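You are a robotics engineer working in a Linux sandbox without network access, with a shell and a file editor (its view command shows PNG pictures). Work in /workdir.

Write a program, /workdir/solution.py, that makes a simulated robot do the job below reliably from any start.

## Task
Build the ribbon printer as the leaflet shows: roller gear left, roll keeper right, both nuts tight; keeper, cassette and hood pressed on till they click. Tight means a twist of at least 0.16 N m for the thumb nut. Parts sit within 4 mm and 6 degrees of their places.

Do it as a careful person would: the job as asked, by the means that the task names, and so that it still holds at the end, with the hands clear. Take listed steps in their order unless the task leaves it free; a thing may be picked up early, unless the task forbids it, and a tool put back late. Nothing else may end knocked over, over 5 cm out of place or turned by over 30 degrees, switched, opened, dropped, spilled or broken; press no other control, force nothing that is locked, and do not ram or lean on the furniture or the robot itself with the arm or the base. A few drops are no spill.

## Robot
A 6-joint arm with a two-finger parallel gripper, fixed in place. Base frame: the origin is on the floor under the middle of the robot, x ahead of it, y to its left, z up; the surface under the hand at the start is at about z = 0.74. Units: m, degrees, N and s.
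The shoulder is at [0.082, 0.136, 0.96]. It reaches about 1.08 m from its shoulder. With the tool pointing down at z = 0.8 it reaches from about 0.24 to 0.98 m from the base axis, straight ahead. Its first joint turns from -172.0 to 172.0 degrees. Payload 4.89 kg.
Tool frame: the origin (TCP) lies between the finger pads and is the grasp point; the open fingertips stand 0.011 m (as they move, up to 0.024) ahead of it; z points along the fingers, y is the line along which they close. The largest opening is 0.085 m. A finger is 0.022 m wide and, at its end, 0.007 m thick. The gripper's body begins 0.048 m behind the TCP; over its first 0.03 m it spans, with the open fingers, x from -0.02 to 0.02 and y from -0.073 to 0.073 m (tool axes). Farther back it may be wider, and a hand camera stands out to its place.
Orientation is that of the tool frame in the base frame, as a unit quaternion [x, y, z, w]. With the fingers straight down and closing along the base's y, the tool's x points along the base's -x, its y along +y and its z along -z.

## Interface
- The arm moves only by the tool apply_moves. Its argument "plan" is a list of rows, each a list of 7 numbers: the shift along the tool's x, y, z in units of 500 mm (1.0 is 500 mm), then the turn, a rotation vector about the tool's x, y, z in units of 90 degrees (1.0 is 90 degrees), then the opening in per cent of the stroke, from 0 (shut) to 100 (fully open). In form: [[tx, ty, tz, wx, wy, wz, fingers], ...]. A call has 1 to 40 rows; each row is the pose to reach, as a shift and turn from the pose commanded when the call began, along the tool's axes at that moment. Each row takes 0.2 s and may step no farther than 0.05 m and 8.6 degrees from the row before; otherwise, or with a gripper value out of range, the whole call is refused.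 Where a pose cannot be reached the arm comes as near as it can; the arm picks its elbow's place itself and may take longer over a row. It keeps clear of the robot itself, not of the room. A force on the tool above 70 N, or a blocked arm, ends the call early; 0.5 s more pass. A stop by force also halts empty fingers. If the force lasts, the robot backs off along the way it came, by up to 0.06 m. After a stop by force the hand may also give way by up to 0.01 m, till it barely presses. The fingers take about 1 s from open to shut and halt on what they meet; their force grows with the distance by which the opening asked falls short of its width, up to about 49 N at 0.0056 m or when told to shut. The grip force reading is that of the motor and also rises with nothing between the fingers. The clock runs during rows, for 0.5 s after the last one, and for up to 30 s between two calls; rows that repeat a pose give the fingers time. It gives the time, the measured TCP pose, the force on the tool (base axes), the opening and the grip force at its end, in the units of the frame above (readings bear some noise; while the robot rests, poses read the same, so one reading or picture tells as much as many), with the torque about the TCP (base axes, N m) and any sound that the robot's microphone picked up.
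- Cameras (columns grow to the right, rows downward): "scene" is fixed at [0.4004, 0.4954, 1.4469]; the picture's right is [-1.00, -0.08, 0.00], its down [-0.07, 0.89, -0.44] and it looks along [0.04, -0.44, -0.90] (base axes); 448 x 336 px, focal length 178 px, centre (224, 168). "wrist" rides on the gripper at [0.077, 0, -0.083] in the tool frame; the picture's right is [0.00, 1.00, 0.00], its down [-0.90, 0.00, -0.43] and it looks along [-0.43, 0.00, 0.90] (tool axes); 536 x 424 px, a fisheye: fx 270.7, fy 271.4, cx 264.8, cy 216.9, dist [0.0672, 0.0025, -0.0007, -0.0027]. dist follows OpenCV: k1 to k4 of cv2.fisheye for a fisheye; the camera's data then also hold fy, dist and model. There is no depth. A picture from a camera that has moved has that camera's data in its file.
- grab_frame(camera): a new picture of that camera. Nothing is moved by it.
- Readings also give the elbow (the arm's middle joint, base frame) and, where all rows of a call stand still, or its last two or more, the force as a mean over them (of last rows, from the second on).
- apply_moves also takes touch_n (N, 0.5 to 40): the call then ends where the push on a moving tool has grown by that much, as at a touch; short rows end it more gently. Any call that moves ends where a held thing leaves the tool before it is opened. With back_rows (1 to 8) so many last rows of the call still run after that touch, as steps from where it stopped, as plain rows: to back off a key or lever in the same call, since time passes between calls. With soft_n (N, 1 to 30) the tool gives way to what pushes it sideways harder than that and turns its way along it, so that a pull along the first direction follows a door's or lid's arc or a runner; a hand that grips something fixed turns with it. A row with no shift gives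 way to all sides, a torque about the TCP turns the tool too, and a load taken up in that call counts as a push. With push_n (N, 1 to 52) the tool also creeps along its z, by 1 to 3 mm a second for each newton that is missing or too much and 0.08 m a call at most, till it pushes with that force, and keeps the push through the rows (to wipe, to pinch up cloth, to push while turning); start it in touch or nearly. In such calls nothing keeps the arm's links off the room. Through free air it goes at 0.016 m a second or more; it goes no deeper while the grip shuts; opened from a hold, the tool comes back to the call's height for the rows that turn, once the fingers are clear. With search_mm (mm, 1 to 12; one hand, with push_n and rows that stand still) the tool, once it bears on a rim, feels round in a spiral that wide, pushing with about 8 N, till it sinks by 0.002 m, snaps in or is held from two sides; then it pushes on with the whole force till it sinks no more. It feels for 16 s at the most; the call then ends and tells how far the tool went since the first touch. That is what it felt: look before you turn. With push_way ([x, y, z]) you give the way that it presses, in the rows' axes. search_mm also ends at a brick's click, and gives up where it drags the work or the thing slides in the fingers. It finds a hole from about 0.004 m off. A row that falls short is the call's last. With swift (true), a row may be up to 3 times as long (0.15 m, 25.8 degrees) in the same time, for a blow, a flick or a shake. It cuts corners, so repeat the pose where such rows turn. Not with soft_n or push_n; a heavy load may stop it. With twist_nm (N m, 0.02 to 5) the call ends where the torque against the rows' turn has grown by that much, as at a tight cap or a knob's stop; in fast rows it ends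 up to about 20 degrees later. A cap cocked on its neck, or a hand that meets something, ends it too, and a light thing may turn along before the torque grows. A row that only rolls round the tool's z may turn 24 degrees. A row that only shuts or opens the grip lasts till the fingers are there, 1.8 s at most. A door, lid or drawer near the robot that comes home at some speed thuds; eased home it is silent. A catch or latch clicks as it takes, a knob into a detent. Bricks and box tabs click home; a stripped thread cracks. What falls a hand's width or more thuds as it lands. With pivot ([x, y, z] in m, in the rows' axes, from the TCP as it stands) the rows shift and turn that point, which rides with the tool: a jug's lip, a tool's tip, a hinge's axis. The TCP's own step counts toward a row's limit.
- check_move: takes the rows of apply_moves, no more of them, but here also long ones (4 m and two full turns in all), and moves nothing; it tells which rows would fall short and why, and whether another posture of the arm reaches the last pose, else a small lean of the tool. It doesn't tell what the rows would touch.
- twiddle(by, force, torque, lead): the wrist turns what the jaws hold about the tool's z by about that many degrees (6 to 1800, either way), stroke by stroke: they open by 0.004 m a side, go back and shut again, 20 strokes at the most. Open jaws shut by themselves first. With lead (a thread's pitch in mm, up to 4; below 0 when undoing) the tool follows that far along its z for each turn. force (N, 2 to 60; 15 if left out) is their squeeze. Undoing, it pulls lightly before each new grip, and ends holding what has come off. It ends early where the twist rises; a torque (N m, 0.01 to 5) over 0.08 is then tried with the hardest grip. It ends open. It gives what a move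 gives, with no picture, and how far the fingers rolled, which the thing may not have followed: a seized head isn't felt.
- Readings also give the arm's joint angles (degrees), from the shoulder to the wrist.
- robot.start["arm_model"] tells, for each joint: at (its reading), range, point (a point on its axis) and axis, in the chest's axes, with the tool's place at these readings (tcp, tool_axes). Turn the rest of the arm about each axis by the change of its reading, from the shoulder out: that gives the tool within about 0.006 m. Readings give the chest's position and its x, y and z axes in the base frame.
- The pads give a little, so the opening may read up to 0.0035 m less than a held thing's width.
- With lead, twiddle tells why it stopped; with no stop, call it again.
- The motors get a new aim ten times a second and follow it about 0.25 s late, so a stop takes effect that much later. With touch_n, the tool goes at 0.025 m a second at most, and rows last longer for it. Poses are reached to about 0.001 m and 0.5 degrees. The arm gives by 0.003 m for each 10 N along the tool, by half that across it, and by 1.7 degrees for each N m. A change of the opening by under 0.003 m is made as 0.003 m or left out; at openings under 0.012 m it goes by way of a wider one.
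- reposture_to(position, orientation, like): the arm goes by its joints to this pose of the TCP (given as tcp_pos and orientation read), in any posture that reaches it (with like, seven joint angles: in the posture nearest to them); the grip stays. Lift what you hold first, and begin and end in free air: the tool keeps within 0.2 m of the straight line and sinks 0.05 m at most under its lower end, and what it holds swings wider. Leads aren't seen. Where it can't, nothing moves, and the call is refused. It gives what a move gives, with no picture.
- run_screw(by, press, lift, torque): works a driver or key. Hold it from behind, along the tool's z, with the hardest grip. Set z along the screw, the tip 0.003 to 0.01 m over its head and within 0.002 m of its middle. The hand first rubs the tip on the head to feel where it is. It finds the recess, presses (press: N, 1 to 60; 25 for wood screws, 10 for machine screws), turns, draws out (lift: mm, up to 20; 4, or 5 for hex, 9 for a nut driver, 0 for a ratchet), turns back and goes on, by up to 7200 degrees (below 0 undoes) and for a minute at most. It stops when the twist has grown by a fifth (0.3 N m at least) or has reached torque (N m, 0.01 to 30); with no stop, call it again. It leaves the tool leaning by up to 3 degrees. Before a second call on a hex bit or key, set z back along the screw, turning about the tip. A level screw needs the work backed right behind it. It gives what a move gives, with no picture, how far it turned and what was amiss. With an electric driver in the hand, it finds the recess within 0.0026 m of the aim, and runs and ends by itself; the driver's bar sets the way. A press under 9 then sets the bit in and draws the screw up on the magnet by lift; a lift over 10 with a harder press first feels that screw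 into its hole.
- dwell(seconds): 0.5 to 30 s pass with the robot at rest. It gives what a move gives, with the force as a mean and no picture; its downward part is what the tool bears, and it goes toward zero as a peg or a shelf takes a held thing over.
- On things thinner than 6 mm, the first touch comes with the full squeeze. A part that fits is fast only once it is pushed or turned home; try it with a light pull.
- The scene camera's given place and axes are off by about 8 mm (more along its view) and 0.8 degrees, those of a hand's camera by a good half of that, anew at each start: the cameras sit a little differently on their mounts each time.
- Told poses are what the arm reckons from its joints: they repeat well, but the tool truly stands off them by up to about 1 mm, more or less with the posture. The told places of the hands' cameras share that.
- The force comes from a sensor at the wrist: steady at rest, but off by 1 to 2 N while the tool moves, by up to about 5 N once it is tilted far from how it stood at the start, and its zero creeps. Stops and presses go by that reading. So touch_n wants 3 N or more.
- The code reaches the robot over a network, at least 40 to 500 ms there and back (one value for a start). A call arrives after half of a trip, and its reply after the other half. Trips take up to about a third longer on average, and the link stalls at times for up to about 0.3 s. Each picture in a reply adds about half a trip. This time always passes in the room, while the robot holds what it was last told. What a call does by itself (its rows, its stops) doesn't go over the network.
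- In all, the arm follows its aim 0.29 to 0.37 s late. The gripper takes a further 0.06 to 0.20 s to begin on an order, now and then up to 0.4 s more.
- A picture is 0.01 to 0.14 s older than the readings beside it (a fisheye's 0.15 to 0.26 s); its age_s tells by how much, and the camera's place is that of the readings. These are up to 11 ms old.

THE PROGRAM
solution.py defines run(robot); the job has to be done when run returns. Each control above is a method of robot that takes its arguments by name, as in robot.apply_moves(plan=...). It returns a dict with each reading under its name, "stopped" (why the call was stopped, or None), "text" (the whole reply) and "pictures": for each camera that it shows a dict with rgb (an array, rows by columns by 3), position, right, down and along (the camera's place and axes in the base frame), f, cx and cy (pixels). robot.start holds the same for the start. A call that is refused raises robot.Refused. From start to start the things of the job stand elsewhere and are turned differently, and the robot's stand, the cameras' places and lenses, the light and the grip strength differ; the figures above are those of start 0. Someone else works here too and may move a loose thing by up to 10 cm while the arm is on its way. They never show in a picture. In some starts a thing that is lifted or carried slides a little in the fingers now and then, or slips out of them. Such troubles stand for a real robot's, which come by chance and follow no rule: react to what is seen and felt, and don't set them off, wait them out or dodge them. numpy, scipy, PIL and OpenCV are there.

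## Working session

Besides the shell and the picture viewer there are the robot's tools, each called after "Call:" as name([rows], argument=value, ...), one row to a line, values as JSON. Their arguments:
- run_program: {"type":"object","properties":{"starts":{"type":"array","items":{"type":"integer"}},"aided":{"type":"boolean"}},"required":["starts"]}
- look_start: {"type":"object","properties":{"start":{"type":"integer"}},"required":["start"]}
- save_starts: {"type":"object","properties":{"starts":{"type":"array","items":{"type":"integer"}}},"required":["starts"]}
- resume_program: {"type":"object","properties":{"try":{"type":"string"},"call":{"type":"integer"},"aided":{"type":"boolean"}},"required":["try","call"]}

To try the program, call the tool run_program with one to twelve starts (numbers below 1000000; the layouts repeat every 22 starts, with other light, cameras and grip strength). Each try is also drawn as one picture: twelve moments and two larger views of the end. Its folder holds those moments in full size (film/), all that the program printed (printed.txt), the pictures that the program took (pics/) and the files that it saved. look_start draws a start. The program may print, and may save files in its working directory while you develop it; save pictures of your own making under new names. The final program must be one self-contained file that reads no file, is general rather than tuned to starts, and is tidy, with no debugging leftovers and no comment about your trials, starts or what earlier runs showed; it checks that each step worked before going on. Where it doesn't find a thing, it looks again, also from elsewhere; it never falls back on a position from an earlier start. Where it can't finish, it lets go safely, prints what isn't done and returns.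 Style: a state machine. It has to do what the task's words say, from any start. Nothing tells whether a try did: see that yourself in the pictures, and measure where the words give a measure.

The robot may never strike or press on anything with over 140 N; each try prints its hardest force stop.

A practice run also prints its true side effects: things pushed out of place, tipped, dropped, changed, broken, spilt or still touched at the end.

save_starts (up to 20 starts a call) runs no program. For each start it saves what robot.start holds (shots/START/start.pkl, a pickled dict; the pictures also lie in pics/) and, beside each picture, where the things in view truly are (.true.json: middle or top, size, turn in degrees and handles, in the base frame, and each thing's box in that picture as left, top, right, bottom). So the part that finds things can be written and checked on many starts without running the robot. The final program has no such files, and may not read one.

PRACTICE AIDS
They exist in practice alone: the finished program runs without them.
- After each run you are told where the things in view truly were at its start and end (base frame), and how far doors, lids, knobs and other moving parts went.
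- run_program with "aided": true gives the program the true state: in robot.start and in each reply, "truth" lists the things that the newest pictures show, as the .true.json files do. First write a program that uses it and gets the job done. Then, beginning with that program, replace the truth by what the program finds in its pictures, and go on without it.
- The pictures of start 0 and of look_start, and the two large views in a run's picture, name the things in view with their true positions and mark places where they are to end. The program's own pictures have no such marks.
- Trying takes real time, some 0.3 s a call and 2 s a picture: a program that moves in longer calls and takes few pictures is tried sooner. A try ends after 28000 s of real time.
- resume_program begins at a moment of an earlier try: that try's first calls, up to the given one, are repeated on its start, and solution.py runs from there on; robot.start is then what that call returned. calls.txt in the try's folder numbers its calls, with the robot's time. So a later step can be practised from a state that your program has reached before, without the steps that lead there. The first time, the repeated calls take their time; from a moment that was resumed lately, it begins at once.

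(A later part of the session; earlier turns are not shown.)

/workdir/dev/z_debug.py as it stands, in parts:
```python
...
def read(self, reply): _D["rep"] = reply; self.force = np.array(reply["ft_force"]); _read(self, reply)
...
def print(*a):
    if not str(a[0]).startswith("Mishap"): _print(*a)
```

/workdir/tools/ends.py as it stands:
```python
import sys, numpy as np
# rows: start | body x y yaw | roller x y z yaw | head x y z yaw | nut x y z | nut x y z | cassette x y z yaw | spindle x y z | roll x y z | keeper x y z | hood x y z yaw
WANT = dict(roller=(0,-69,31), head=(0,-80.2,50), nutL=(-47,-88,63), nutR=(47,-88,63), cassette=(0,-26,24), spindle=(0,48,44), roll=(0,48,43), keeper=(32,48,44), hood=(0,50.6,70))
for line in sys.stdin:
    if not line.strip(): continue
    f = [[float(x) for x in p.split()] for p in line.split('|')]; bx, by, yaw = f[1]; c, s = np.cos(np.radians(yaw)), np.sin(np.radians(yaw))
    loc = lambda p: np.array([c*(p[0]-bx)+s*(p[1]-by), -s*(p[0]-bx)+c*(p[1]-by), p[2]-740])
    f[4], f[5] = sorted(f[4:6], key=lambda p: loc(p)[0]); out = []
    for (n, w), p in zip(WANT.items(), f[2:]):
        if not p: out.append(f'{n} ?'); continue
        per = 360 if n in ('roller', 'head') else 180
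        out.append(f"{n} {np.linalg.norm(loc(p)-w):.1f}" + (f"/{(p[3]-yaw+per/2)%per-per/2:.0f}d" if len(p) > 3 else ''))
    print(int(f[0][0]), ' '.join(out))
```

```bash
cd /workdir; cmp solution.py runs/042_start1043/solution.py && cmp solution.py old/final_042.py && echo same-as-run
python tools/ends.py <<'EOF'
1033|578 564 15|595 498 771 15|599 486 790 16|555 467 803|646 491 803|584 539 764 -165|565 610 784|566 610 783|596 619 784|564 613 810 -165
1034|804 257 -47|754 210 771 -47|746 202 790 -47|708 232 803|772 163 803|785 239 764 133|840 290 784|840 289 783|862 266 784|841 291 810 -47
1035|486 653 9|497 585 771 9|499 574 790 9|454 559 803|547 574 803|490 627 764 9|478 700 784|479 700 783|510 705 784|478 703 810 -171
1036|508 478 8|518 410 771 9|519 399 790 8|474 384 803|567 398 803|512 452 764 8|501 526 784|501 525 783|533 530 784|500 528 810 -172
1037|629 -74 84|698 -82 771 84|709 -83 790 84|712 -130 803|722 -37 803|655 -77 764 -96|581 -69 784|581 -68 783|584 -37 784|579 -69 810 -96
1038|534 627 -2|531 558 771 -2|530 547 790 -3|483 541 803|577 537 803|533 601 764 -2|535 675 784|536 675 783|567 674 784|536 678 810 -2
1039|824 -12 -37|782 -66 771 -36|776 -77 790 -37|733 -54 803|809 -111 803|808 -33 764 -37|852 26 784|853 26 783|878 7 784|854 28 810 -37
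1040|573 629 -21|549 564 771 -21|545 553 790 -21|586 530 803|498 563 803|564 604 764 159|589 673 784|590 673 783|619 662 784|591 676 810 159
1041|528 648 -176|523 717 771 -176|522 729 790 -176|475 733 803|568 740 803|526 674 764 -176|531 601 784|531 601 783|499 599 784|531 598 810 4
1042|647 383 81|716 373 771 81|726 371 790 81|741 416 803|727 323 803|672 379 764 -99|600 391 784|600 392 783|605 423 784|597 391 810 -99
1043|771 -306 -95|703 -299 771 -95|691 -298 790 -95|679 -344 803|688 -251 803|745 -303 764 -96|819 -310 784|819 -311 783|816 -342 784|821 -310 810 -95
EOF
python - <<'EOF'
import glob,cv2,numpy as np
ims=[]
for s in range(1033,1044):
    im=cv2.imread(sorted(glob.glob(f'/workdir/runs/042_start{s}/pics/*wrist*.png'))[-1])[20:340,88:448]; im=cv2.resize(im,None,fx=0.72,fy=0.72,interpolation=cv2.INTER_AREA); cv2.putText(im,str(s),(3,14),0,0.5,(0,255,255),1); ims.append(im)
ims.append(ims[0]*0); cv2.imwrite('/workdir/out/a.png',np.vstack([np.hstack(ims[:6]),np.hstack(ims[6:])]))
EOF
```

```text
same-as-run
1033 roller 1.1/0d head 0.6/1d nutL 0.4 nutR 0.2 cassette 0.7/0d spindle 0.7 roll 0.6 keeper 0.6 hood 0.9/0d
1034 roller 0.5/0d head 0.7/0d nutL 0.8 nutR 0.5 cassette 0.3/0d spindle 0.9 roll 1.2 keeper 1.1 hood 0.5/0d
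1035 roller 0.3/0d head 0.5/0d nutL 0.7 nutR 1.0 cassette 0.3/0d spindle 0.6 roll 0.7 keeper 0.4 hood 0.1/0d
1036 roller 0.5/1d head 0.4/0d nutL 0.4 nutR 0.6 cassette 0.5/0d spindle 0.6 roll 0.6 keeper 0.0 hood 1.0/0d
1037 roller 0.9/0d head 0.7/0d nutL 0.4 nutR 0.8 cassette 0.3/0d spindle 0.3 roll 1.0 keeper 0.6 hood 0.4/0d
1038 roller 0.6/0d head 1.2/-1d nutL 1.0 nutR 1.0 cassette 0.1/0d spindle 0.7 roll 0.3 keeper 0.7 hood 0.5/0d
1039 roller 1.2/1d head 1.0/0d nutL 0.5 nutR 0.6 cassette 0.4/0d spindle 0.9 roll 0.4 keeper 0.4 hood 0.6/0d
1040 roller 0.9/0d head 1.3/0d nutL 0.8 nutR 0.7 cassette 0.8/0d spindle 1.5 roll 0.8 keeper 1.1 hood 0.3/0d
1041 roller 0.3/0d head 1.1/0d nutL 1.2 nutR 0.5 cassette 0.2/0d spindle 0.9 roll 0.9 keeper 1.2 hood 0.7/0d
1042 roller 1.2/0d head 0.6/0d nutL 0.5 nutR 0.4 cassette 0.7/0d spindle 0.6 roll 1.5 keeper 1.0 hood 0.1/0d
1043 roller 1.2/0d head 1.0/0d nutL 0.8 nutR 1.2 cassette 0.7/-1d spindle 0.3 roll 0.8 keeper 0.1 hood 0.6/0d
```

View /workdir/out/a.png

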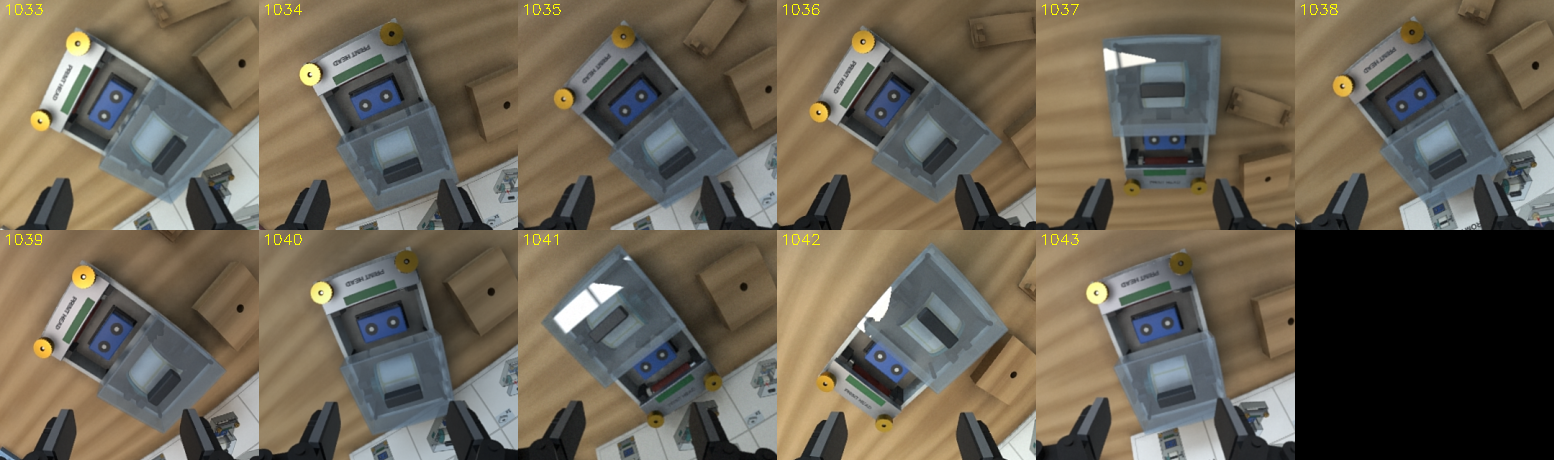

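Call:
run_program(starts=[1044,1045,1046,1047,1048,1049,1050,1051,1052,1053,1054])

```text
start 1044: the program ran to its end; ended at 762 s after 230 calls; force stops 0; side effects: none; picture: runs/043_start1044/film.png
truly, at the start (base frame, m): printer body middle [0.655, 0.451, 0.774], turned -12.0 degrees; roll spindle middle [0.525, 0.378, 0.792], turned 178.0 degrees; blank label roll middle [0.34, 0.52, 0.764], turned 150.0 degrees; platen roller middle [0.437, 0.287, 0.759], turned -1.0 degrees; print head middle [0.599, 0.274, 0.745], turned 20.0 degrees; roll keeper middle [0.378, 0.355, 0.747], turned -88.0 degrees; ribbon cassette middle [0.883, 0.198, 0.756], turned 40.0 degrees; roll hood middle [0.896, 0.431, 0.764], turned -2.0 degrees; thumb nut middle [0.776, 0.365, 0.747], turned -134.0 degrees; thumb nut middle [0.817, 0.183, 0.747], turned 40.0 degrees; roller rest middle [0.437, 0.287, 0.751], turned -1.0 degrees; spindle block middle [0.47, 0.51, 0.754], turned 0.0 degrees
truly, at the end (base frame, m): printer body middle [0.654, 0.451, 0.774], turned -12.0 degrees; roll spindle middle [0.664, 0.498, 0.784], turned 77.0 degrees; blank label roll middle [0.664, 0.498, 0.783], turned 77.0 degrees; platen roller middle [0.639, 0.384, 0.771], turned -13.0 degrees; print head middle [0.637, 0.373, 0.79], turned -12.0 degrees; roll keeper middle [0.695, 0.491, 0.784], turned -103.0 degrees; ribbon cassette middle [0.649, 0.426, 0.764], turned 168.0 degrees; roll hood middle [0.665, 0.5, 0.81], turned -12.0 degrees; thumb nut middle [0.589, 0.375, 0.803], turned -158.0 degrees; thumb nut middle [0.681, 0.355, 0.803], turned 36.0 degrees; spindle block middle [0.47, 0.509, 0.754], turned 0.0 degrees; leaflet middle [0.632, 0.711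, 0.873], turned 0.0 degrees; roller rest middle [0.437, 0.287, 0.751], turned -1.0 degrees; rubber band carton middle [0.96, 0.632, 0.753], turned -3.0 degrees; staple carton middle [0.91, 0.7, 0.755], turned -6.0 degrees; ribbon carton middle [0.915, 0.78, 0.785], turned 3.0 degrees
Mishap: the arm was stopped on its way (stopped in row 10: the held thing left the tool; the commanded pose is now the measured one).
All steps are done.

start 1045: the program ran to its end; ended at 753 s after 205 calls; force stops 0; side effects: none; picture: runs/043_start1045/film.png
truly, at the start (base frame, m): printer body middle [0.386, 0.7, 0.774], turned 7.0 degrees; roll spindle middle [0.07, 0.471, 0.792], turned -172.0 degrees; blank label roll middle [0.109, 0.841, 0.764], turned -57.0 degrees; platen roller middle [0.297, 0.493, 0.759], turned 14.0 degrees; print head middle [0.426, 0.482, 0.745], turned 30.0 degrees; roll keeper middle [0.055, 0.724, 0.747], turned 152.0 degrees; ribbon cassette middle [0.542, 0.509, 0.756], turned -124.0 degrees; roll hood middle [0.623, 0.704, 0.764], turned -77.0 degrees; thumb nut middle [0.713, 0.566, 0.747], turned -80.0 degrees; roller rest middle [0.297, 0.493, 0.751], turned 14.0 degrees
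truly, at the end (base frame, m): printer body middle [0.386, 0.699, 0.774], turned 7.0 degrees; roll spindle middle [0.379, 0.747, 0.784], turned 97.0 degrees; blank label roll middle [0.38, 0.747, 0.783], turned -83.0 degrees; platen roller middle [0.394, 0.631, 0.771], turned 7.0 degrees; print head middle [0.396, 0.619, 0.79], turned 7.0 degrees; roll keeper middle [0.411, 0.751, 0.784], turned 97.0 degrees; ribbon cassette middle [0.389, 0.674, 0.764], turned 7.0 degrees; roll hood middle [0.38, 0.749, 0.81], turned -173.0 degrees; thumb nut middle [0.443, 0.618, 0.803], turned -80.0 degrees; thumb nut middle [0.35, 0.606, 0.803], turned -9.0 degrees; leaflet middle [0.38, 0.924, 0.873], turned 0.0 degrees; spindle block middle [0.22, 0.71, 0.754], turned 0.0 degrees; roller rest middle [0.297, 0.493, 0.751], turned 14.0 degrees; staple carton middle [0.66, 0.9, 0.755], turned -6.0 degrees; rubber band carton middle [0.71, 0.832, 0.753], turned -3.0 degrees; ribbon carton middle [0.665, 0.98, 0.785], turned 3.0 degrees
All steps are done.

start 1046: the program ran to its end; ended at 771 s after 201 calls; force stops 0; side effects: none; picture: runs/043_start1046/film.png
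truly, at the start (base frame, m): printer body middle [0.601, 0.588, 0.774], turned 4.0 degrees; roll spindle middle [0.362, 0.783, 0.792], turned -94.0 degrees; blank label roll middle [0.361, 0.665, 0.764], turned 65.0 degrees; platen roller middle [0.456, 0.474, 0.759], turned 12.0 degrees; print head middle [0.856, 0.555, 0.745], turned 170.0 degrees; roll keeper middle [0.235, 0.569, 0.747], turned 18.0 degrees; ribbon cassette middle [0.754, 0.548, 0.756], turned 93.0 degrees; roll hood middle [0.788, 0.694, 0.764], turned 96.0 degrees; thumb nut middle [0.775, 0.373, 0.747], turned -90.0 degrees; thumb nut middle [0.874, 0.396, 0.747], turned -116.0 degrees; roller rest middle [0.456, 0.475, 0.751], turned 12.0 degrees
truly, at the end (base frame, m): printer body middle [0.6, 0.588, 0.774], turned 4.0 degrees; roll spindle middle [0.596, 0.636, 0.784], turned -86.0 degrees; blank label roll middle [0.596, 0.636, 0.783], turned 94.0 degrees; platen roller middle [0.605, 0.52, 0.771], turned 4.0 degrees; print head middle [0.605, 0.508, 0.79], turned 4.0 degrees; roll keeper middle [0.628, 0.639, 0.784], turned -86.0 degrees; ribbon cassette middle [0.602, 0.562, 0.764], turned -176.0 degrees; roll hood middle [0.597, 0.639, 0.81], turned -176.0 degrees; thumb nut middle [0.559, 0.497, 0.803], turned -93.0 degrees; thumb nut middle [0.653, 0.504, 0.803], turned -106.0 degrees; spindle block middle [0.47, 0.71, 0.754], turned 0.0 degrees; roller rest middle [0.455, 0.475, 0.751], turned 12.0 degrees; leaflet middle [0.63, 0.902, 0.873], turned 0.0 degrees
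All steps are done.

start 1047: the program ran to its end; ended at 773 s after 204 calls; force stops 0; side effects: none; picture: runs/043_start1047/film.png
truly, at the start (base frame, m): printer body middle [0.646, 0.561, 0.774], turned -99.0 degrees; roll spindle middle [0.523, 0.602, 0.779], turned 115.0 degrees; blank label roll middle [0.302, 0.602, 0.764], turned 125.0 degrees; platen roller middle [0.417, 0.402, 0.759], turned 22.0 degrees; print head middle [0.68, 0.383, 0.745], turned -94.0 degrees; roll keeper middle [0.284, 0.442, 0.747], turned 77.0 degrees; ribbon cassette middle [0.838, 0.476, 0.756], turned 81.0 degrees; roll hood middle [0.863, 0.601, 0.764], turned 176.0 degrees; thumb nut middle [0.79, 0.251, 0.747], turned -52.0 degrees
truly, at the end (base frame, m): printer body middle [0.645, 0.561, 0.774], turned -99.0 degrees; roll spindle middle [0.693, 0.554, 0.784], turned 171.0 degrees; blank label roll middle [0.694, 0.554, 0.783], turned 171.0 degrees; platen roller middle [0.578, 0.573, 0.771], turned -99.0 degrees; print head middle [0.566, 0.574, 0.79], turned -99.0 degrees; roll keeper middle [0.688, 0.522, 0.784], turned 171.0 degrees; ribbon cassette middle [0.62, 0.565, 0.764], turned 81.0 degrees; roll hood middle [0.695, 0.553, 0.81], turned -99.0 degrees; thumb nut middle [0.551, 0.529, 0.803], turned -48.0 degrees; thumb nut middle [0.566, 0.622, 0.803], turned 157.0 degrees; leaflet middle [0.517, 0.798, 0.873], turned 6.0 degrees; spindle block middle [0.426, 0.563, 0.754], turned 12.0 degrees; roller rest middle [0.417, 0.402, 0.751], turned 22.0 degrees; rubber band carton middle [0.91, 0.732, 0.753], turned -3.0 degrees; staple carton middle [0.86, 0.8, 0.755], turned -6.0 degrees; ribbon carton middle [0.865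, 0.88, 0.785], turned 3.0 degrees
All steps are done.

start 1048: the program ran to its end; ended at 760 s after 211 calls; force stops 0; side effects: none; picture: runs/043_start1048/film.png
truly, at the start (base frame, m): printer body middle [0.318, -0.683, 0.774], turned 45.0 degrees; roll spindle middle [0.621, -0.483, 0.792], turned -2.0 degrees; blank label roll middle [0.665, -0.602, 0.764], turned 91.0 degrees; platen roller middle [0.399, -0.507, 0.759], turned -130.0 degrees; print head middle [0.222, -0.869, 0.745], turned -42.0 degrees; roll keeper middle [0.45, -0.566, 0.747], turned 52.0 degrees; ribbon cassette middle [0.217, -0.534, 0.756], turned -120.0 degrees; roll hood middle [0.135, -0.95, 0.764], turned -109.0 degrees; thumb nut middle [0.121, -0.722, 0.747], turned -26.0 degrees; thumb nut middle [-0.006, -0.702, 0.747], turned 53.0 degrees; roller rest middle [0.4, -0.507, 0.751], turned -130.0 degrees
truly, at the end (base frame, m): printer body middle [0.318, -0.683, 0.774], turned 45.0 degrees; roll spindle middle [0.282, -0.65, 0.784], turned 135.0 degrees; blank label roll middle [0.283, -0.65, 0.783], turned -45.0 degrees; platen roller middle [0.367, -0.731, 0.771], turned 46.0 degrees; print head middle [0.376, -0.739, 0.79], turned 45.0 degrees; roll keeper middle [0.305, -0.627, 0.784], turned -45.0 degrees; ribbon cassette middle [0.337, -0.701, 0.764], turned -134.0 degrees; roll hood middle [0.282, -0.647, 0.81], turned -135.0 degrees; thumb nut middle [0.414, -0.711, 0.803], turned -27.0 degrees; thumb nut middle [0.348, -0.778, 0.803], turned 67.0 degrees; spindle block middle [0.487, -0.656, 0.754], turned -135.0 degrees; roller rest middle [0.398, -0.506, 0.751], turned -130.0 degrees; leaflet middle [0.506, -0.886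, 0.873], turned -140.0 degrees
All steps are done.

start 1049: the program ran to its end; ended at 877 s after 227 calls; force stops 0; side effects: none; picture: runs/043_start1049/film.png
truly, at the start (base frame, m): printer body middle [0.557, 0.508, 0.774], turned 5.0 degrees; roll spindle middle [0.284, 0.715, 0.792], turned 41.0 degrees; blank label roll middle [0.33, 0.584, 0.764], turned -96.0 degrees; platen roller middle [0.408, 0.39, 0.759], turned 12.0 degrees; print head middle [0.59, 0.303, 0.745], turned -55.0 degrees; roll keeper middle [0.308, 0.491, 0.747], turned -142.0 degrees; ribbon cassette middle [0.89, 0.626, 0.756], turned 84.0 degrees; roll hood middle [0.714, 0.421, 0.764], turned 88.0 degrees; thumb nut middle [0.694, 0.527, 0.747], turned 97.0 degrees; thumb nut middle [0.842, 0.393, 0.747], turned 89.0 degrees
truly, at the end (base frame, m): printer body middle [0.556, 0.507, 0.774], turned 5.0 degrees; roll spindle middle [0.553, 0.555, 0.784], turned -85.0 degrees; blank label roll middle [0.553, 0.555, 0.783], turned -85.0 degrees; platen roller middle [0.562, 0.438, 0.771], turned 5.0 degrees; print head middle [0.564, 0.427, 0.79], turned 5.0 degrees; roll keeper middle [0.585, 0.557, 0.784], turned 95.0 degrees; ribbon cassette middle [0.559, 0.481, 0.764], turned -175.0 degrees; roll hood middle [0.552, 0.557, 0.81], turned 5.0 degrees; thumb nut middle [0.611, 0.424, 0.803], turned 70.0 degrees; thumb nut middle [0.518, 0.415, 0.803], turned 84.0 degrees; spindle block middle [0.42, 0.61, 0.754], turned -2.0 degrees; roller rest middle [0.408, 0.39, 0.751], turned 12.0 degrees; leaflet middle [0.565, 0.804, 0.873], turned 3.0 degrees
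All steps are done.

start 1050: the program ran to its end; ended at 896 s after 238 calls; force stops 0; side effects: none; picture: runs/043_start1050/film.png
truly, at the start (base frame, m): printer body middle [0.546, 0.592, 0.774], turned 25.0 degrees; roll spindle middle [0.293, 0.724, 0.76], turned 180.0 degrees; blank label roll middle [0.231, 0.801, 0.764], turned -41.0 degrees; platen roller middle [0.36, 0.454, 0.759], turned 0.0 degrees; print head middle [0.46, 0.391, 0.745], turned 0.0 degrees; roll keeper middle [0.212, 0.673, 0.747], turned 83.0 degrees; ribbon cassette middle [0.748, 0.565, 0.756], turned 12.0 degrees; roll hood middle [0.727, 0.684, 0.764], turned 172.0 degrees; thumb nut middle [0.675, 0.478, 0.747], turned -85.0 degrees; thumb nut middle [0.706, 0.334, 0.747], turned -5.0 degrees; spindle block middle [0.352, 0.59, 0.754], turned 30.0 degrees; roller rest middle [0.36, 0.455, 0.751], turned 0.0 degrees
truly, at the end (base frame, m): printer body middle [0.546, 0.592, 0.774], turned 25.0 degrees; roll spindle middle [0.525, 0.635, 0.784], turned 115.0 degrees; blank label roll middle [0.525, 0.635, 0.783], turned -65.0 degrees; platen roller middle [0.576, 0.53, 0.771], turned 25.0 degrees; print head middle [0.581, 0.52, 0.79], turned 25.0 degrees; roll keeper middle [0.554, 0.649, 0.784], turned 115.0 degrees; ribbon cassette middle [0.557, 0.569, 0.764], turned 25.0 degrees; roll hood middle [0.524, 0.638, 0.81], turned -154.0 degrees; thumb nut middle [0.541, 0.492, 0.803], turned -55.0 degrees; thumb nut middle [0.626, 0.533, 0.803], turned -14.0 degrees; spindle block middle [0.351, 0.59, 0.754], turned 30.0 degrees; leaflet middle [0.53, 0.873, 0.873], turned 0.0 degrees; roller rest middle [0.36, 0.455, 0.751], turned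 0.0 degrees; rubber band carton middle [0.86, 0.782, 0.753], turned -3.0 degrees; staple carton middle [0.81, 0.85, 0.755], turned -6.0 degrees
Mishap: the fingers didn't close squarely on the head.
All steps are done.

start 1051: the program ran to its end; ended at 825 s after 201 calls; force stops 0; side effects: none; picture: runs/043_start1051/film.png
truly, at the start (base frame, m): printer body middle [0.571, 0.567, 0.774], turned -1.0 degrees; roll spindle middle [0.429, 0.437, 0.792], turned -25.0 degrees; blank label roll middle [0.303, 0.74, 0.764], turned -67.0 degrees; platen roller middle [0.421, 0.515, 0.759], turned 4.0 degrees; print head middle [0.562, 0.407, 0.745], turned -20.0 degrees; roll keeper middle [0.285, 0.527, 0.747], turned 141.0 degrees; ribbon cassette middle [0.759, 0.477, 0.756], turned -50.0 degrees; roll hood middle [0.755, 0.634, 0.764], turned 7.0 degrees; thumb nut middle [0.676, 0.472, 0.747], turned -102.0 degrees
truly, at the end (base frame, m): printer body middle [0.571, 0.567, 0.774], turned -1.0 degrees; roll spindle middle [0.572, 0.615, 0.784], turned -91.0 degrees; blank label roll middle [0.571, 0.615, 0.783], turned -91.0 degrees; platen roller middle [0.57, 0.499, 0.771], turned -1.0 degrees; print head middle [0.569, 0.487, 0.79], turned -1.0 degrees; roll keeper middle [0.604, 0.614, 0.784], turned 89.0 degrees; ribbon cassette middle [0.571, 0.541, 0.764], turned -1.0 degrees; roll hood middle [0.572, 0.618, 0.81], turned -1.0 degrees; thumb nut middle [0.617, 0.478, 0.803], turned -110.0 degrees; thumb nut middle [0.523, 0.48, 0.803], turned -129.0 degrees; spindle block middle [0.42, 0.609, 0.754], turned 0.0 degrees; roller rest middle [0.421, 0.516, 0.751], turned 4.0 degrees; leaflet middle [0.58, 0.823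, 0.873], turned 0.0 degrees; staple carton middle [0.86, 0.8, 0.755], turned -6.0 degrees; rubber band carton middle [0.91, 0.732, 0.753], turned -3.0 degrees
All steps are done.

start 1052: the program ran to its end; ended at 818 s after 221 calls; force stops 0; side effects: none; picture: runs/043_start1052/film.png
truly, at the start (base frame, m): printer body middle [0.65, 0.254, 0.774], turned -157.0 degrees; roll spindle middle [0.447, 0.489, 0.796], turned 9.0 degrees; blank label roll middle [0.338, 0.606, 0.764], turned 157.0 degrees; platen roller middle [0.452, 0.3, 0.759], turned 20.0 degrees; print head middle [0.579, 0.464, 0.745], turned 135.0 degrees; roll keeper middle [0.31, 0.426, 0.747], turned -92.0 degrees; ribbon cassette middle [0.927, 0.427, 0.756], turned 36.0 degrees; roll hood middle [0.8, 0.488, 0.764], turned -155.0 degrees; thumb nut middle [0.827, 0.336, 0.747], turned 56.0 degrees; thumb nut middle [0.836, 0.144, 0.747], turned -176.0 degrees; roller rest middle [0.452, 0.3, 0.751], turned 20.0 degrees; spindle block middle [0.447, 0.489, 0.754], turned 9.0 degrees
truly, at the end (base frame, m): printer body middle [0.65, 0.255, 0.774], turned -157.0 degrees; roll spindle middle [0.67, 0.211, 0.784], turned -67.0 degrees; blank label roll middle [0.67, 0.211, 0.783], turned 113.0 degrees; platen roller middle [0.624, 0.319, 0.771], turned -157.0 degrees; print head middle [0.619, 0.329, 0.79], turned -157.0 degrees; roll keeper middle [0.64, 0.198, 0.784], turned -67.0 degrees; ribbon cassette middle [0.64, 0.279, 0.764], turned -157.0 degrees; roll hood middle [0.67, 0.208, 0.81], turned -157.0 degrees; thumb nut middle [0.659, 0.354, 0.803], turned 61.0 degrees; thumb nut middle [0.572, 0.318, 0.803], turned -164.0 degrees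; roller rest middle [0.452, 0.3, 0.751], turned 20.0 degrees; spindle block middle [0.448, 0.489, 0.754], turned 9.0 degrees
All steps are done.

start 1053: the program ran to its end; ended at 840 s after 225 calls; force stops 0; side effects: none; picture: runs/043_start1053/film.png
truly, at the start (base frame, m): printer body middle [0.647, -0.148, 0.774], turned -101.0 degrees; roll spindle middle [0.445, -0.074, 0.792], turned 71.0 degrees; blank label roll middle [0.855, 0.141, 0.764], turned -94.0 degrees; platen roller middle [0.645, 0.043, 0.759], turned -112.0 degrees; print head middle [0.472, -0.452, 0.745], turned 92.0 degrees; roll keeper middle [0.624, 0.2, 0.747], turned 48.0 degrees; ribbon cassette middle [0.773, -0.468, 0.756], turned -92.0 degrees; roll hood middle [0.691, -0.319, 0.764], turned -19.0 degrees; thumb nut middle [0.461, -0.252, 0.747], turned 139.0 degrees; thumb nut middle [0.564, -0.401, 0.747], turned -109.0 degrees; receipt wad middle [0.572, -0.59, 0.746], turned -92.0 degrees; receipt wad middle [0.657, -0.59, 0.746], turned -91.0 degrees; receipt wad middle [0.742, -0.59, 0.746], turned -88.0 degrees
truly, at the end (base frame, m): printer body middle [0.646, -0.148, 0.774], turned -101.0 degrees; roll spindle middle [0.694, -0.158, 0.784], turned -11.0 degrees; blank label roll middle [0.694, -0.158, 0.783], turned 169.0 degrees; platen roller middle [0.579, -0.134, 0.771], turned -101.0 degrees; print head middle [0.567, -0.133, 0.79], turned -101.0 degrees; roll keeper middle [0.688, -0.189, 0.784], turned -11.0 degrees; ribbon cassette middle [0.621, -0.143, 0.764], turned -101.0 degrees; roll hood middle [0.696, -0.158, 0.81], turned -101.0 degrees; thumb nut middle [0.569, -0.085, 0.803], turned 142.0 degrees;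 thumb nut middle [0.551, -0.177, 0.803], turned -126.0 degrees; roller rest middle [0.646, 0.043, 0.751], turned -112.0 degrees; spindle block middle [0.76, 0.03, 0.754], turned -90.0 degrees; leaflet middle [0.933, -0.119, 0.873], turned -92.0 degrees; rubber band carton middle [0.882, -0.46, 0.753], turned -93.0 degrees; staple carton middle [0.95, -0.41, 0.755], turned -96.0 degrees
All steps are done.

start 1054: the program ran to its end; ended at 840 s after 213 calls; force stops 0; side effects: none; picture: runs/043_start1054/film.png
truly, at the start (base frame, m): printer body middle [0.519, 0.6, 0.774], turned 2.0 degrees; roll spindle middle [0.537, 0.371, 0.792], turned -170.0 degrees; blank label roll middle [0.233, 0.673, 0.764], turned -122.0 degrees; platen roller middle [0.311, 0.53, 0.759], turned -9.0 degrees; print head middle [0.656, 0.526, 0.745], turned 1.0 degrees; roll keeper middle [0.207, 0.538, 0.747], turned -1.0 degrees; ribbon cassette middle [0.672, 0.675, 0.756], turned 135.0 degrees; roll hood middle [0.827, 0.369, 0.764], turned -99.0 degrees; thumb nut middle [0.607, 0.398, 0.747], turned -154.0 degrees; thumb nut middle [0.821, 0.611, 0.747], turned -17.0 degrees; roller rest middle [0.311, 0.53, 0.751], turned -9.0 degrees; spindle block middle [0.37, 0.66, 0.754], turned 0.0 degrees
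truly, at the end (base frame, m): printer body middle [0.519, 0.6, 0.774], turned 2.0 degrees; roll spindle middle [0.517, 0.648, 0.784], turned 92.0 degrees; blank label roll middle [0.517, 0.648, 0.783], turned -88.0 degrees; platen roller middle [0.521, 0.531, 0.771], turned 2.0 degrees; print head middle [0.521, 0.52, 0.79], turned 2.0 degrees; roll keeper middle [0.549, 0.649, 0.784], turned -88.0 degrees; ribbon cassette middle [0.519, 0.574, 0.764], turned -178.0 degrees; roll hood middle [0.517, 0.65, 0.81], turned -178.0 degrees; thumb nut middle [0.474, 0.51, 0.803], turned -140.0 degrees; thumb nut middle [0.568, 0.513, 0.803], turned 77.0 degrees; spindle block middle [0.37, 0.659, 0.754], turned 0.0 degrees; leaflet middle [0.541, 0.837, 0.873], turned 2.0 degrees; roller rest middle [0.311, 0.53, 0.751], turned -9.0 degrees; staple carton middle [0.81, 0.85, 0.755], turned -6.0 degrees; rubber band carton middle [0.86, 0.782, 0.753], turned -3.0 degrees
All steps are done.
```

```bash
cd /workdir; cmp solution.py runs/043_start1054/solution.py && cmp solution.py runs/042_start1033/solution.py && echo same-as-run
python tools/ends.py <<'EOF'
1044|654 451 -12|639 384 771 -13|637 373 790 -12|589 375 803|681 355 803|649 426 764 168|664 498 784|664 498 783|695 491 784|665 500 810 -12
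1045|386 699 7|394 631 771 7|396 619 790 7|443 618 803|350 606 803|389 674 764 7|379 747 784|380 747 783|411 751 784|380 749 810 -173
1046|600 588 4|605 520 771 4|605 508 790 4|559 497 803|653 504 803|602 562 764 -176|596 636 784|596 636 783|628 639 784|597 639 810 -176
1047|645 561 -99|578 573 771 -99|566 574 790 -99|551 529 803|566 622 803|620 565 764 81|693 554 784|694 554 783|688 522 784|695 553 810 -99
1048|318 -683 45|367 -731 771 46|376 -739 790 45|414 -711 803|348 -778 803|337 -701 764 -134|282 -650 784|283 -650 783|305 -627 784|282 -647 810 -135
1049|556 507 5|562 438 771 5|564 427 790 5|611 424 803|518 415 803|559 481 764 -175|553 555 784|553 555 783|585 557 784|552 557 810 5
1050|546 592 25|576 530 771 25|581 520 790 25|541 492 803|626 533 803|557 569 764 25|525 635 784|525 635 783|554 649 784|524 638 810 -154
1051|571 567 -1|570 499 771 -1|569 487 790 -1|617 478 803|523 480 803|571 541 764 -1|572 615 784|571 615 783|604 614 784|572 618 810 -1
1052|650 255 -157|624 319 771 -157|619 329 790 -157|659 354 803|572 318 803|640 279 764 -157|670 211 784|670 211 783|640 198 784|670 208 810 -157
1053|646 -148 -101|579 -134 771 -101|567 -133 790 -101|569 -85 803|551 -177 803|621 -143 764 -101|694 -158 784|694 -158 783|688 -189 784|696 -158 810 -101
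1054|519 600 2|521 531 771 2|521 520 790 2|474 510 803|568 513 803|519 574 764 -178|517 648 784|517 648 783|549 649 784|517 650 810 -178
EOF
echo "slips:"; grep -c "left the tool" runs/04[23]_start*/printed.txt | grep -v ":0"; cat runs/04[23]_start*/printed.txt | sed 's/row [0-9]*/row N/' | sort | uniq -c; awk 'length>120' solution.py | wc -l
python - <<'EOF'
import glob,cv2,numpy as np
ims=[]
for s in range(1044,1055):
    im=cv2.imread(sorted(glob.glob(f'/workdir/runs/043_start{s}/pics/*wrist*.png'))[-1])[20:340,88:448]; im=cv2.resize(im,None,fx=0.72,fy=0.72,interpolation=cv2.INTER_AREA); cv2.putText(im,str(s),(3,14),0,0.5,(0,255,255),1); ims.append(im)
ims.append(ims[0]*0); cv2.imwrite('/workdir/out/a.png',np.vstack([np.hstack(ims[:6]),np.hstack(ims[6:])]))
EOF
```

```text
same-as-run
1044 roller 0.8/-1d head 0.6/0d nutL 0.8 nutR 0.7 cassette 0.6/0d spindle 0.1 roll 0.1 keeper 0.4 hood 0.7/0d
1045 roller 0.6/0d head 0.5/0d nutL 0.1 nutR 0.7 cassette 0.8/0d spindle 1.2 roll 0.4 keeper 1.0 hood 0.3/0d
1046 roller 0.9/0d head 0.6/0d nutL 0.3 nutR 0.5 cassette 0.2/0d spindle 0.7 roll 0.7 keeper 1.1 hood 0.7/0d
1047 roller 1.7/0d head 0.5/0d nutL 1.0 nutR 0.7 cassette 0.7/0d spindle 0.8 roll 1.7 keeper 0.6 hood 0.1/0d
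1048 roller 0.8/1d head 1.5/0d nutL 1.1 nutR 1.1 cassette 0.7/1d spindle 2.3 roll 1.4 keeper 1.8 hood 0.3/0d
1049 roller 0.3/0d head 1.0/0d nutL 1.2 nutR 0.8 cassette 0.7/0d spindle 1.2 roll 1.2 keeper 1.4 hood 0.6/0d
1050 roller 1.0/0d head 1.3/0d nutL 0.6 nutR 0.9 cassette 0.6/0d spindle 0.9 roll 0.9 keeper 0.7 hood 0.6/1d
1051 roller 1.0/0d head 0.6/0d nutL 0.6 nutR 0.6 cassette 0.5/0d spindle 0.2 roll 0.8 keeper 0.5 hood 0.4/0d
1052 roller 1.1/0d head 0.4/0d nutL 0.4 nutR 0.5 cassette 0.2/0d spindle 1.3 roll 1.3 keeper 0.8 hood 0.5/0d
1053 roller 1.1/0d head 0.4/0d nutL 0.4 nutR 0.5 cassette 0.5/0d spindle 1.2 roll 1.2 keeper 1.1 hood 0.5/0d
1054 roller 0.4/0d head 0.8/0d nutL 1.2 nutR 1.3 cassette 0.9/0d spindle 0.3 roll 0.3 keeper 0.3 hood 0.6/0d
slips:
runs/042_start1036/printed.txt:3
runs/042_start1037/printed.txt:1
runs/042_start1038/printed.txt:1
runs/042_start1040/printed.txt:2
runs/042_start1042/printed.txt:1
runs/043_start1044/printed.txt:1
     22 All steps are done.
      9 Mishap: the arm was stopped on its way (stopped in row N: the held thing left the tool; the commanded pose is now the measured one).
      1 Mishap: the fingers didn't close squarely on the head.
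      1 Mishap: the head didn't come up.
      1 Mishap: the head isn't where it was.
      1 Mishap: the nut 1 isn't where it was.
0
```

View /workdir/out/a.png

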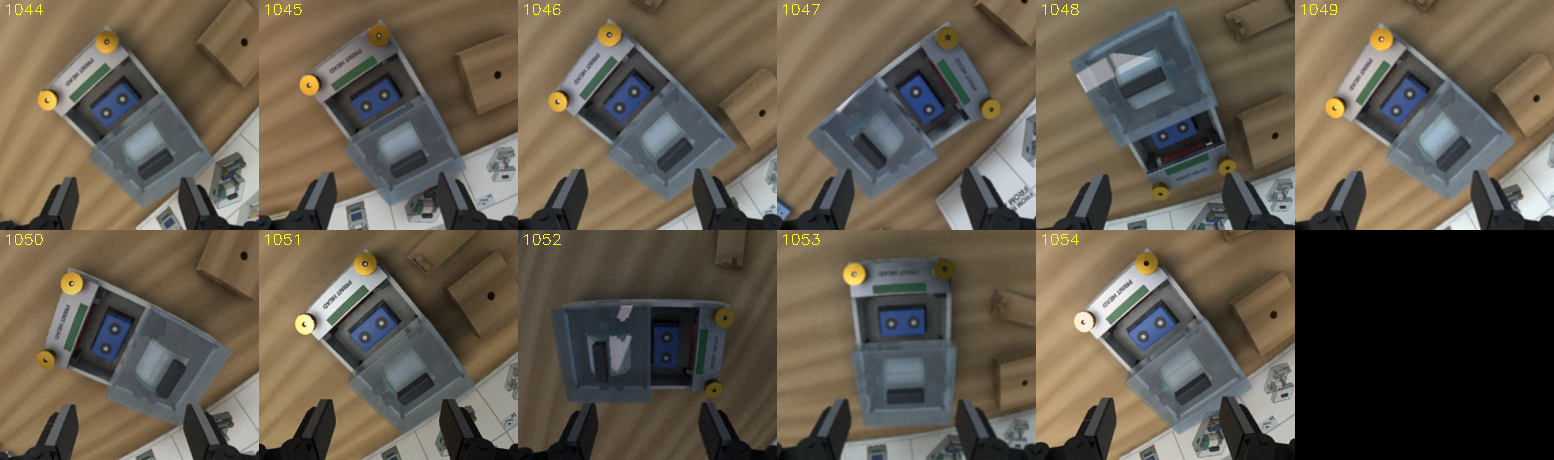

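```bash
cd /workdir && cmp solution.py old/final_042.py && echo identical && python3 -c "import ast;ast.parse(open('solution.py').read());print('parses')" && wc -l solution.py && grep -nE "open\(|truth|pickle|np\.load|imread|imwrite" solution.py | head
```

```text
identical
parses
2219 solution.py
```

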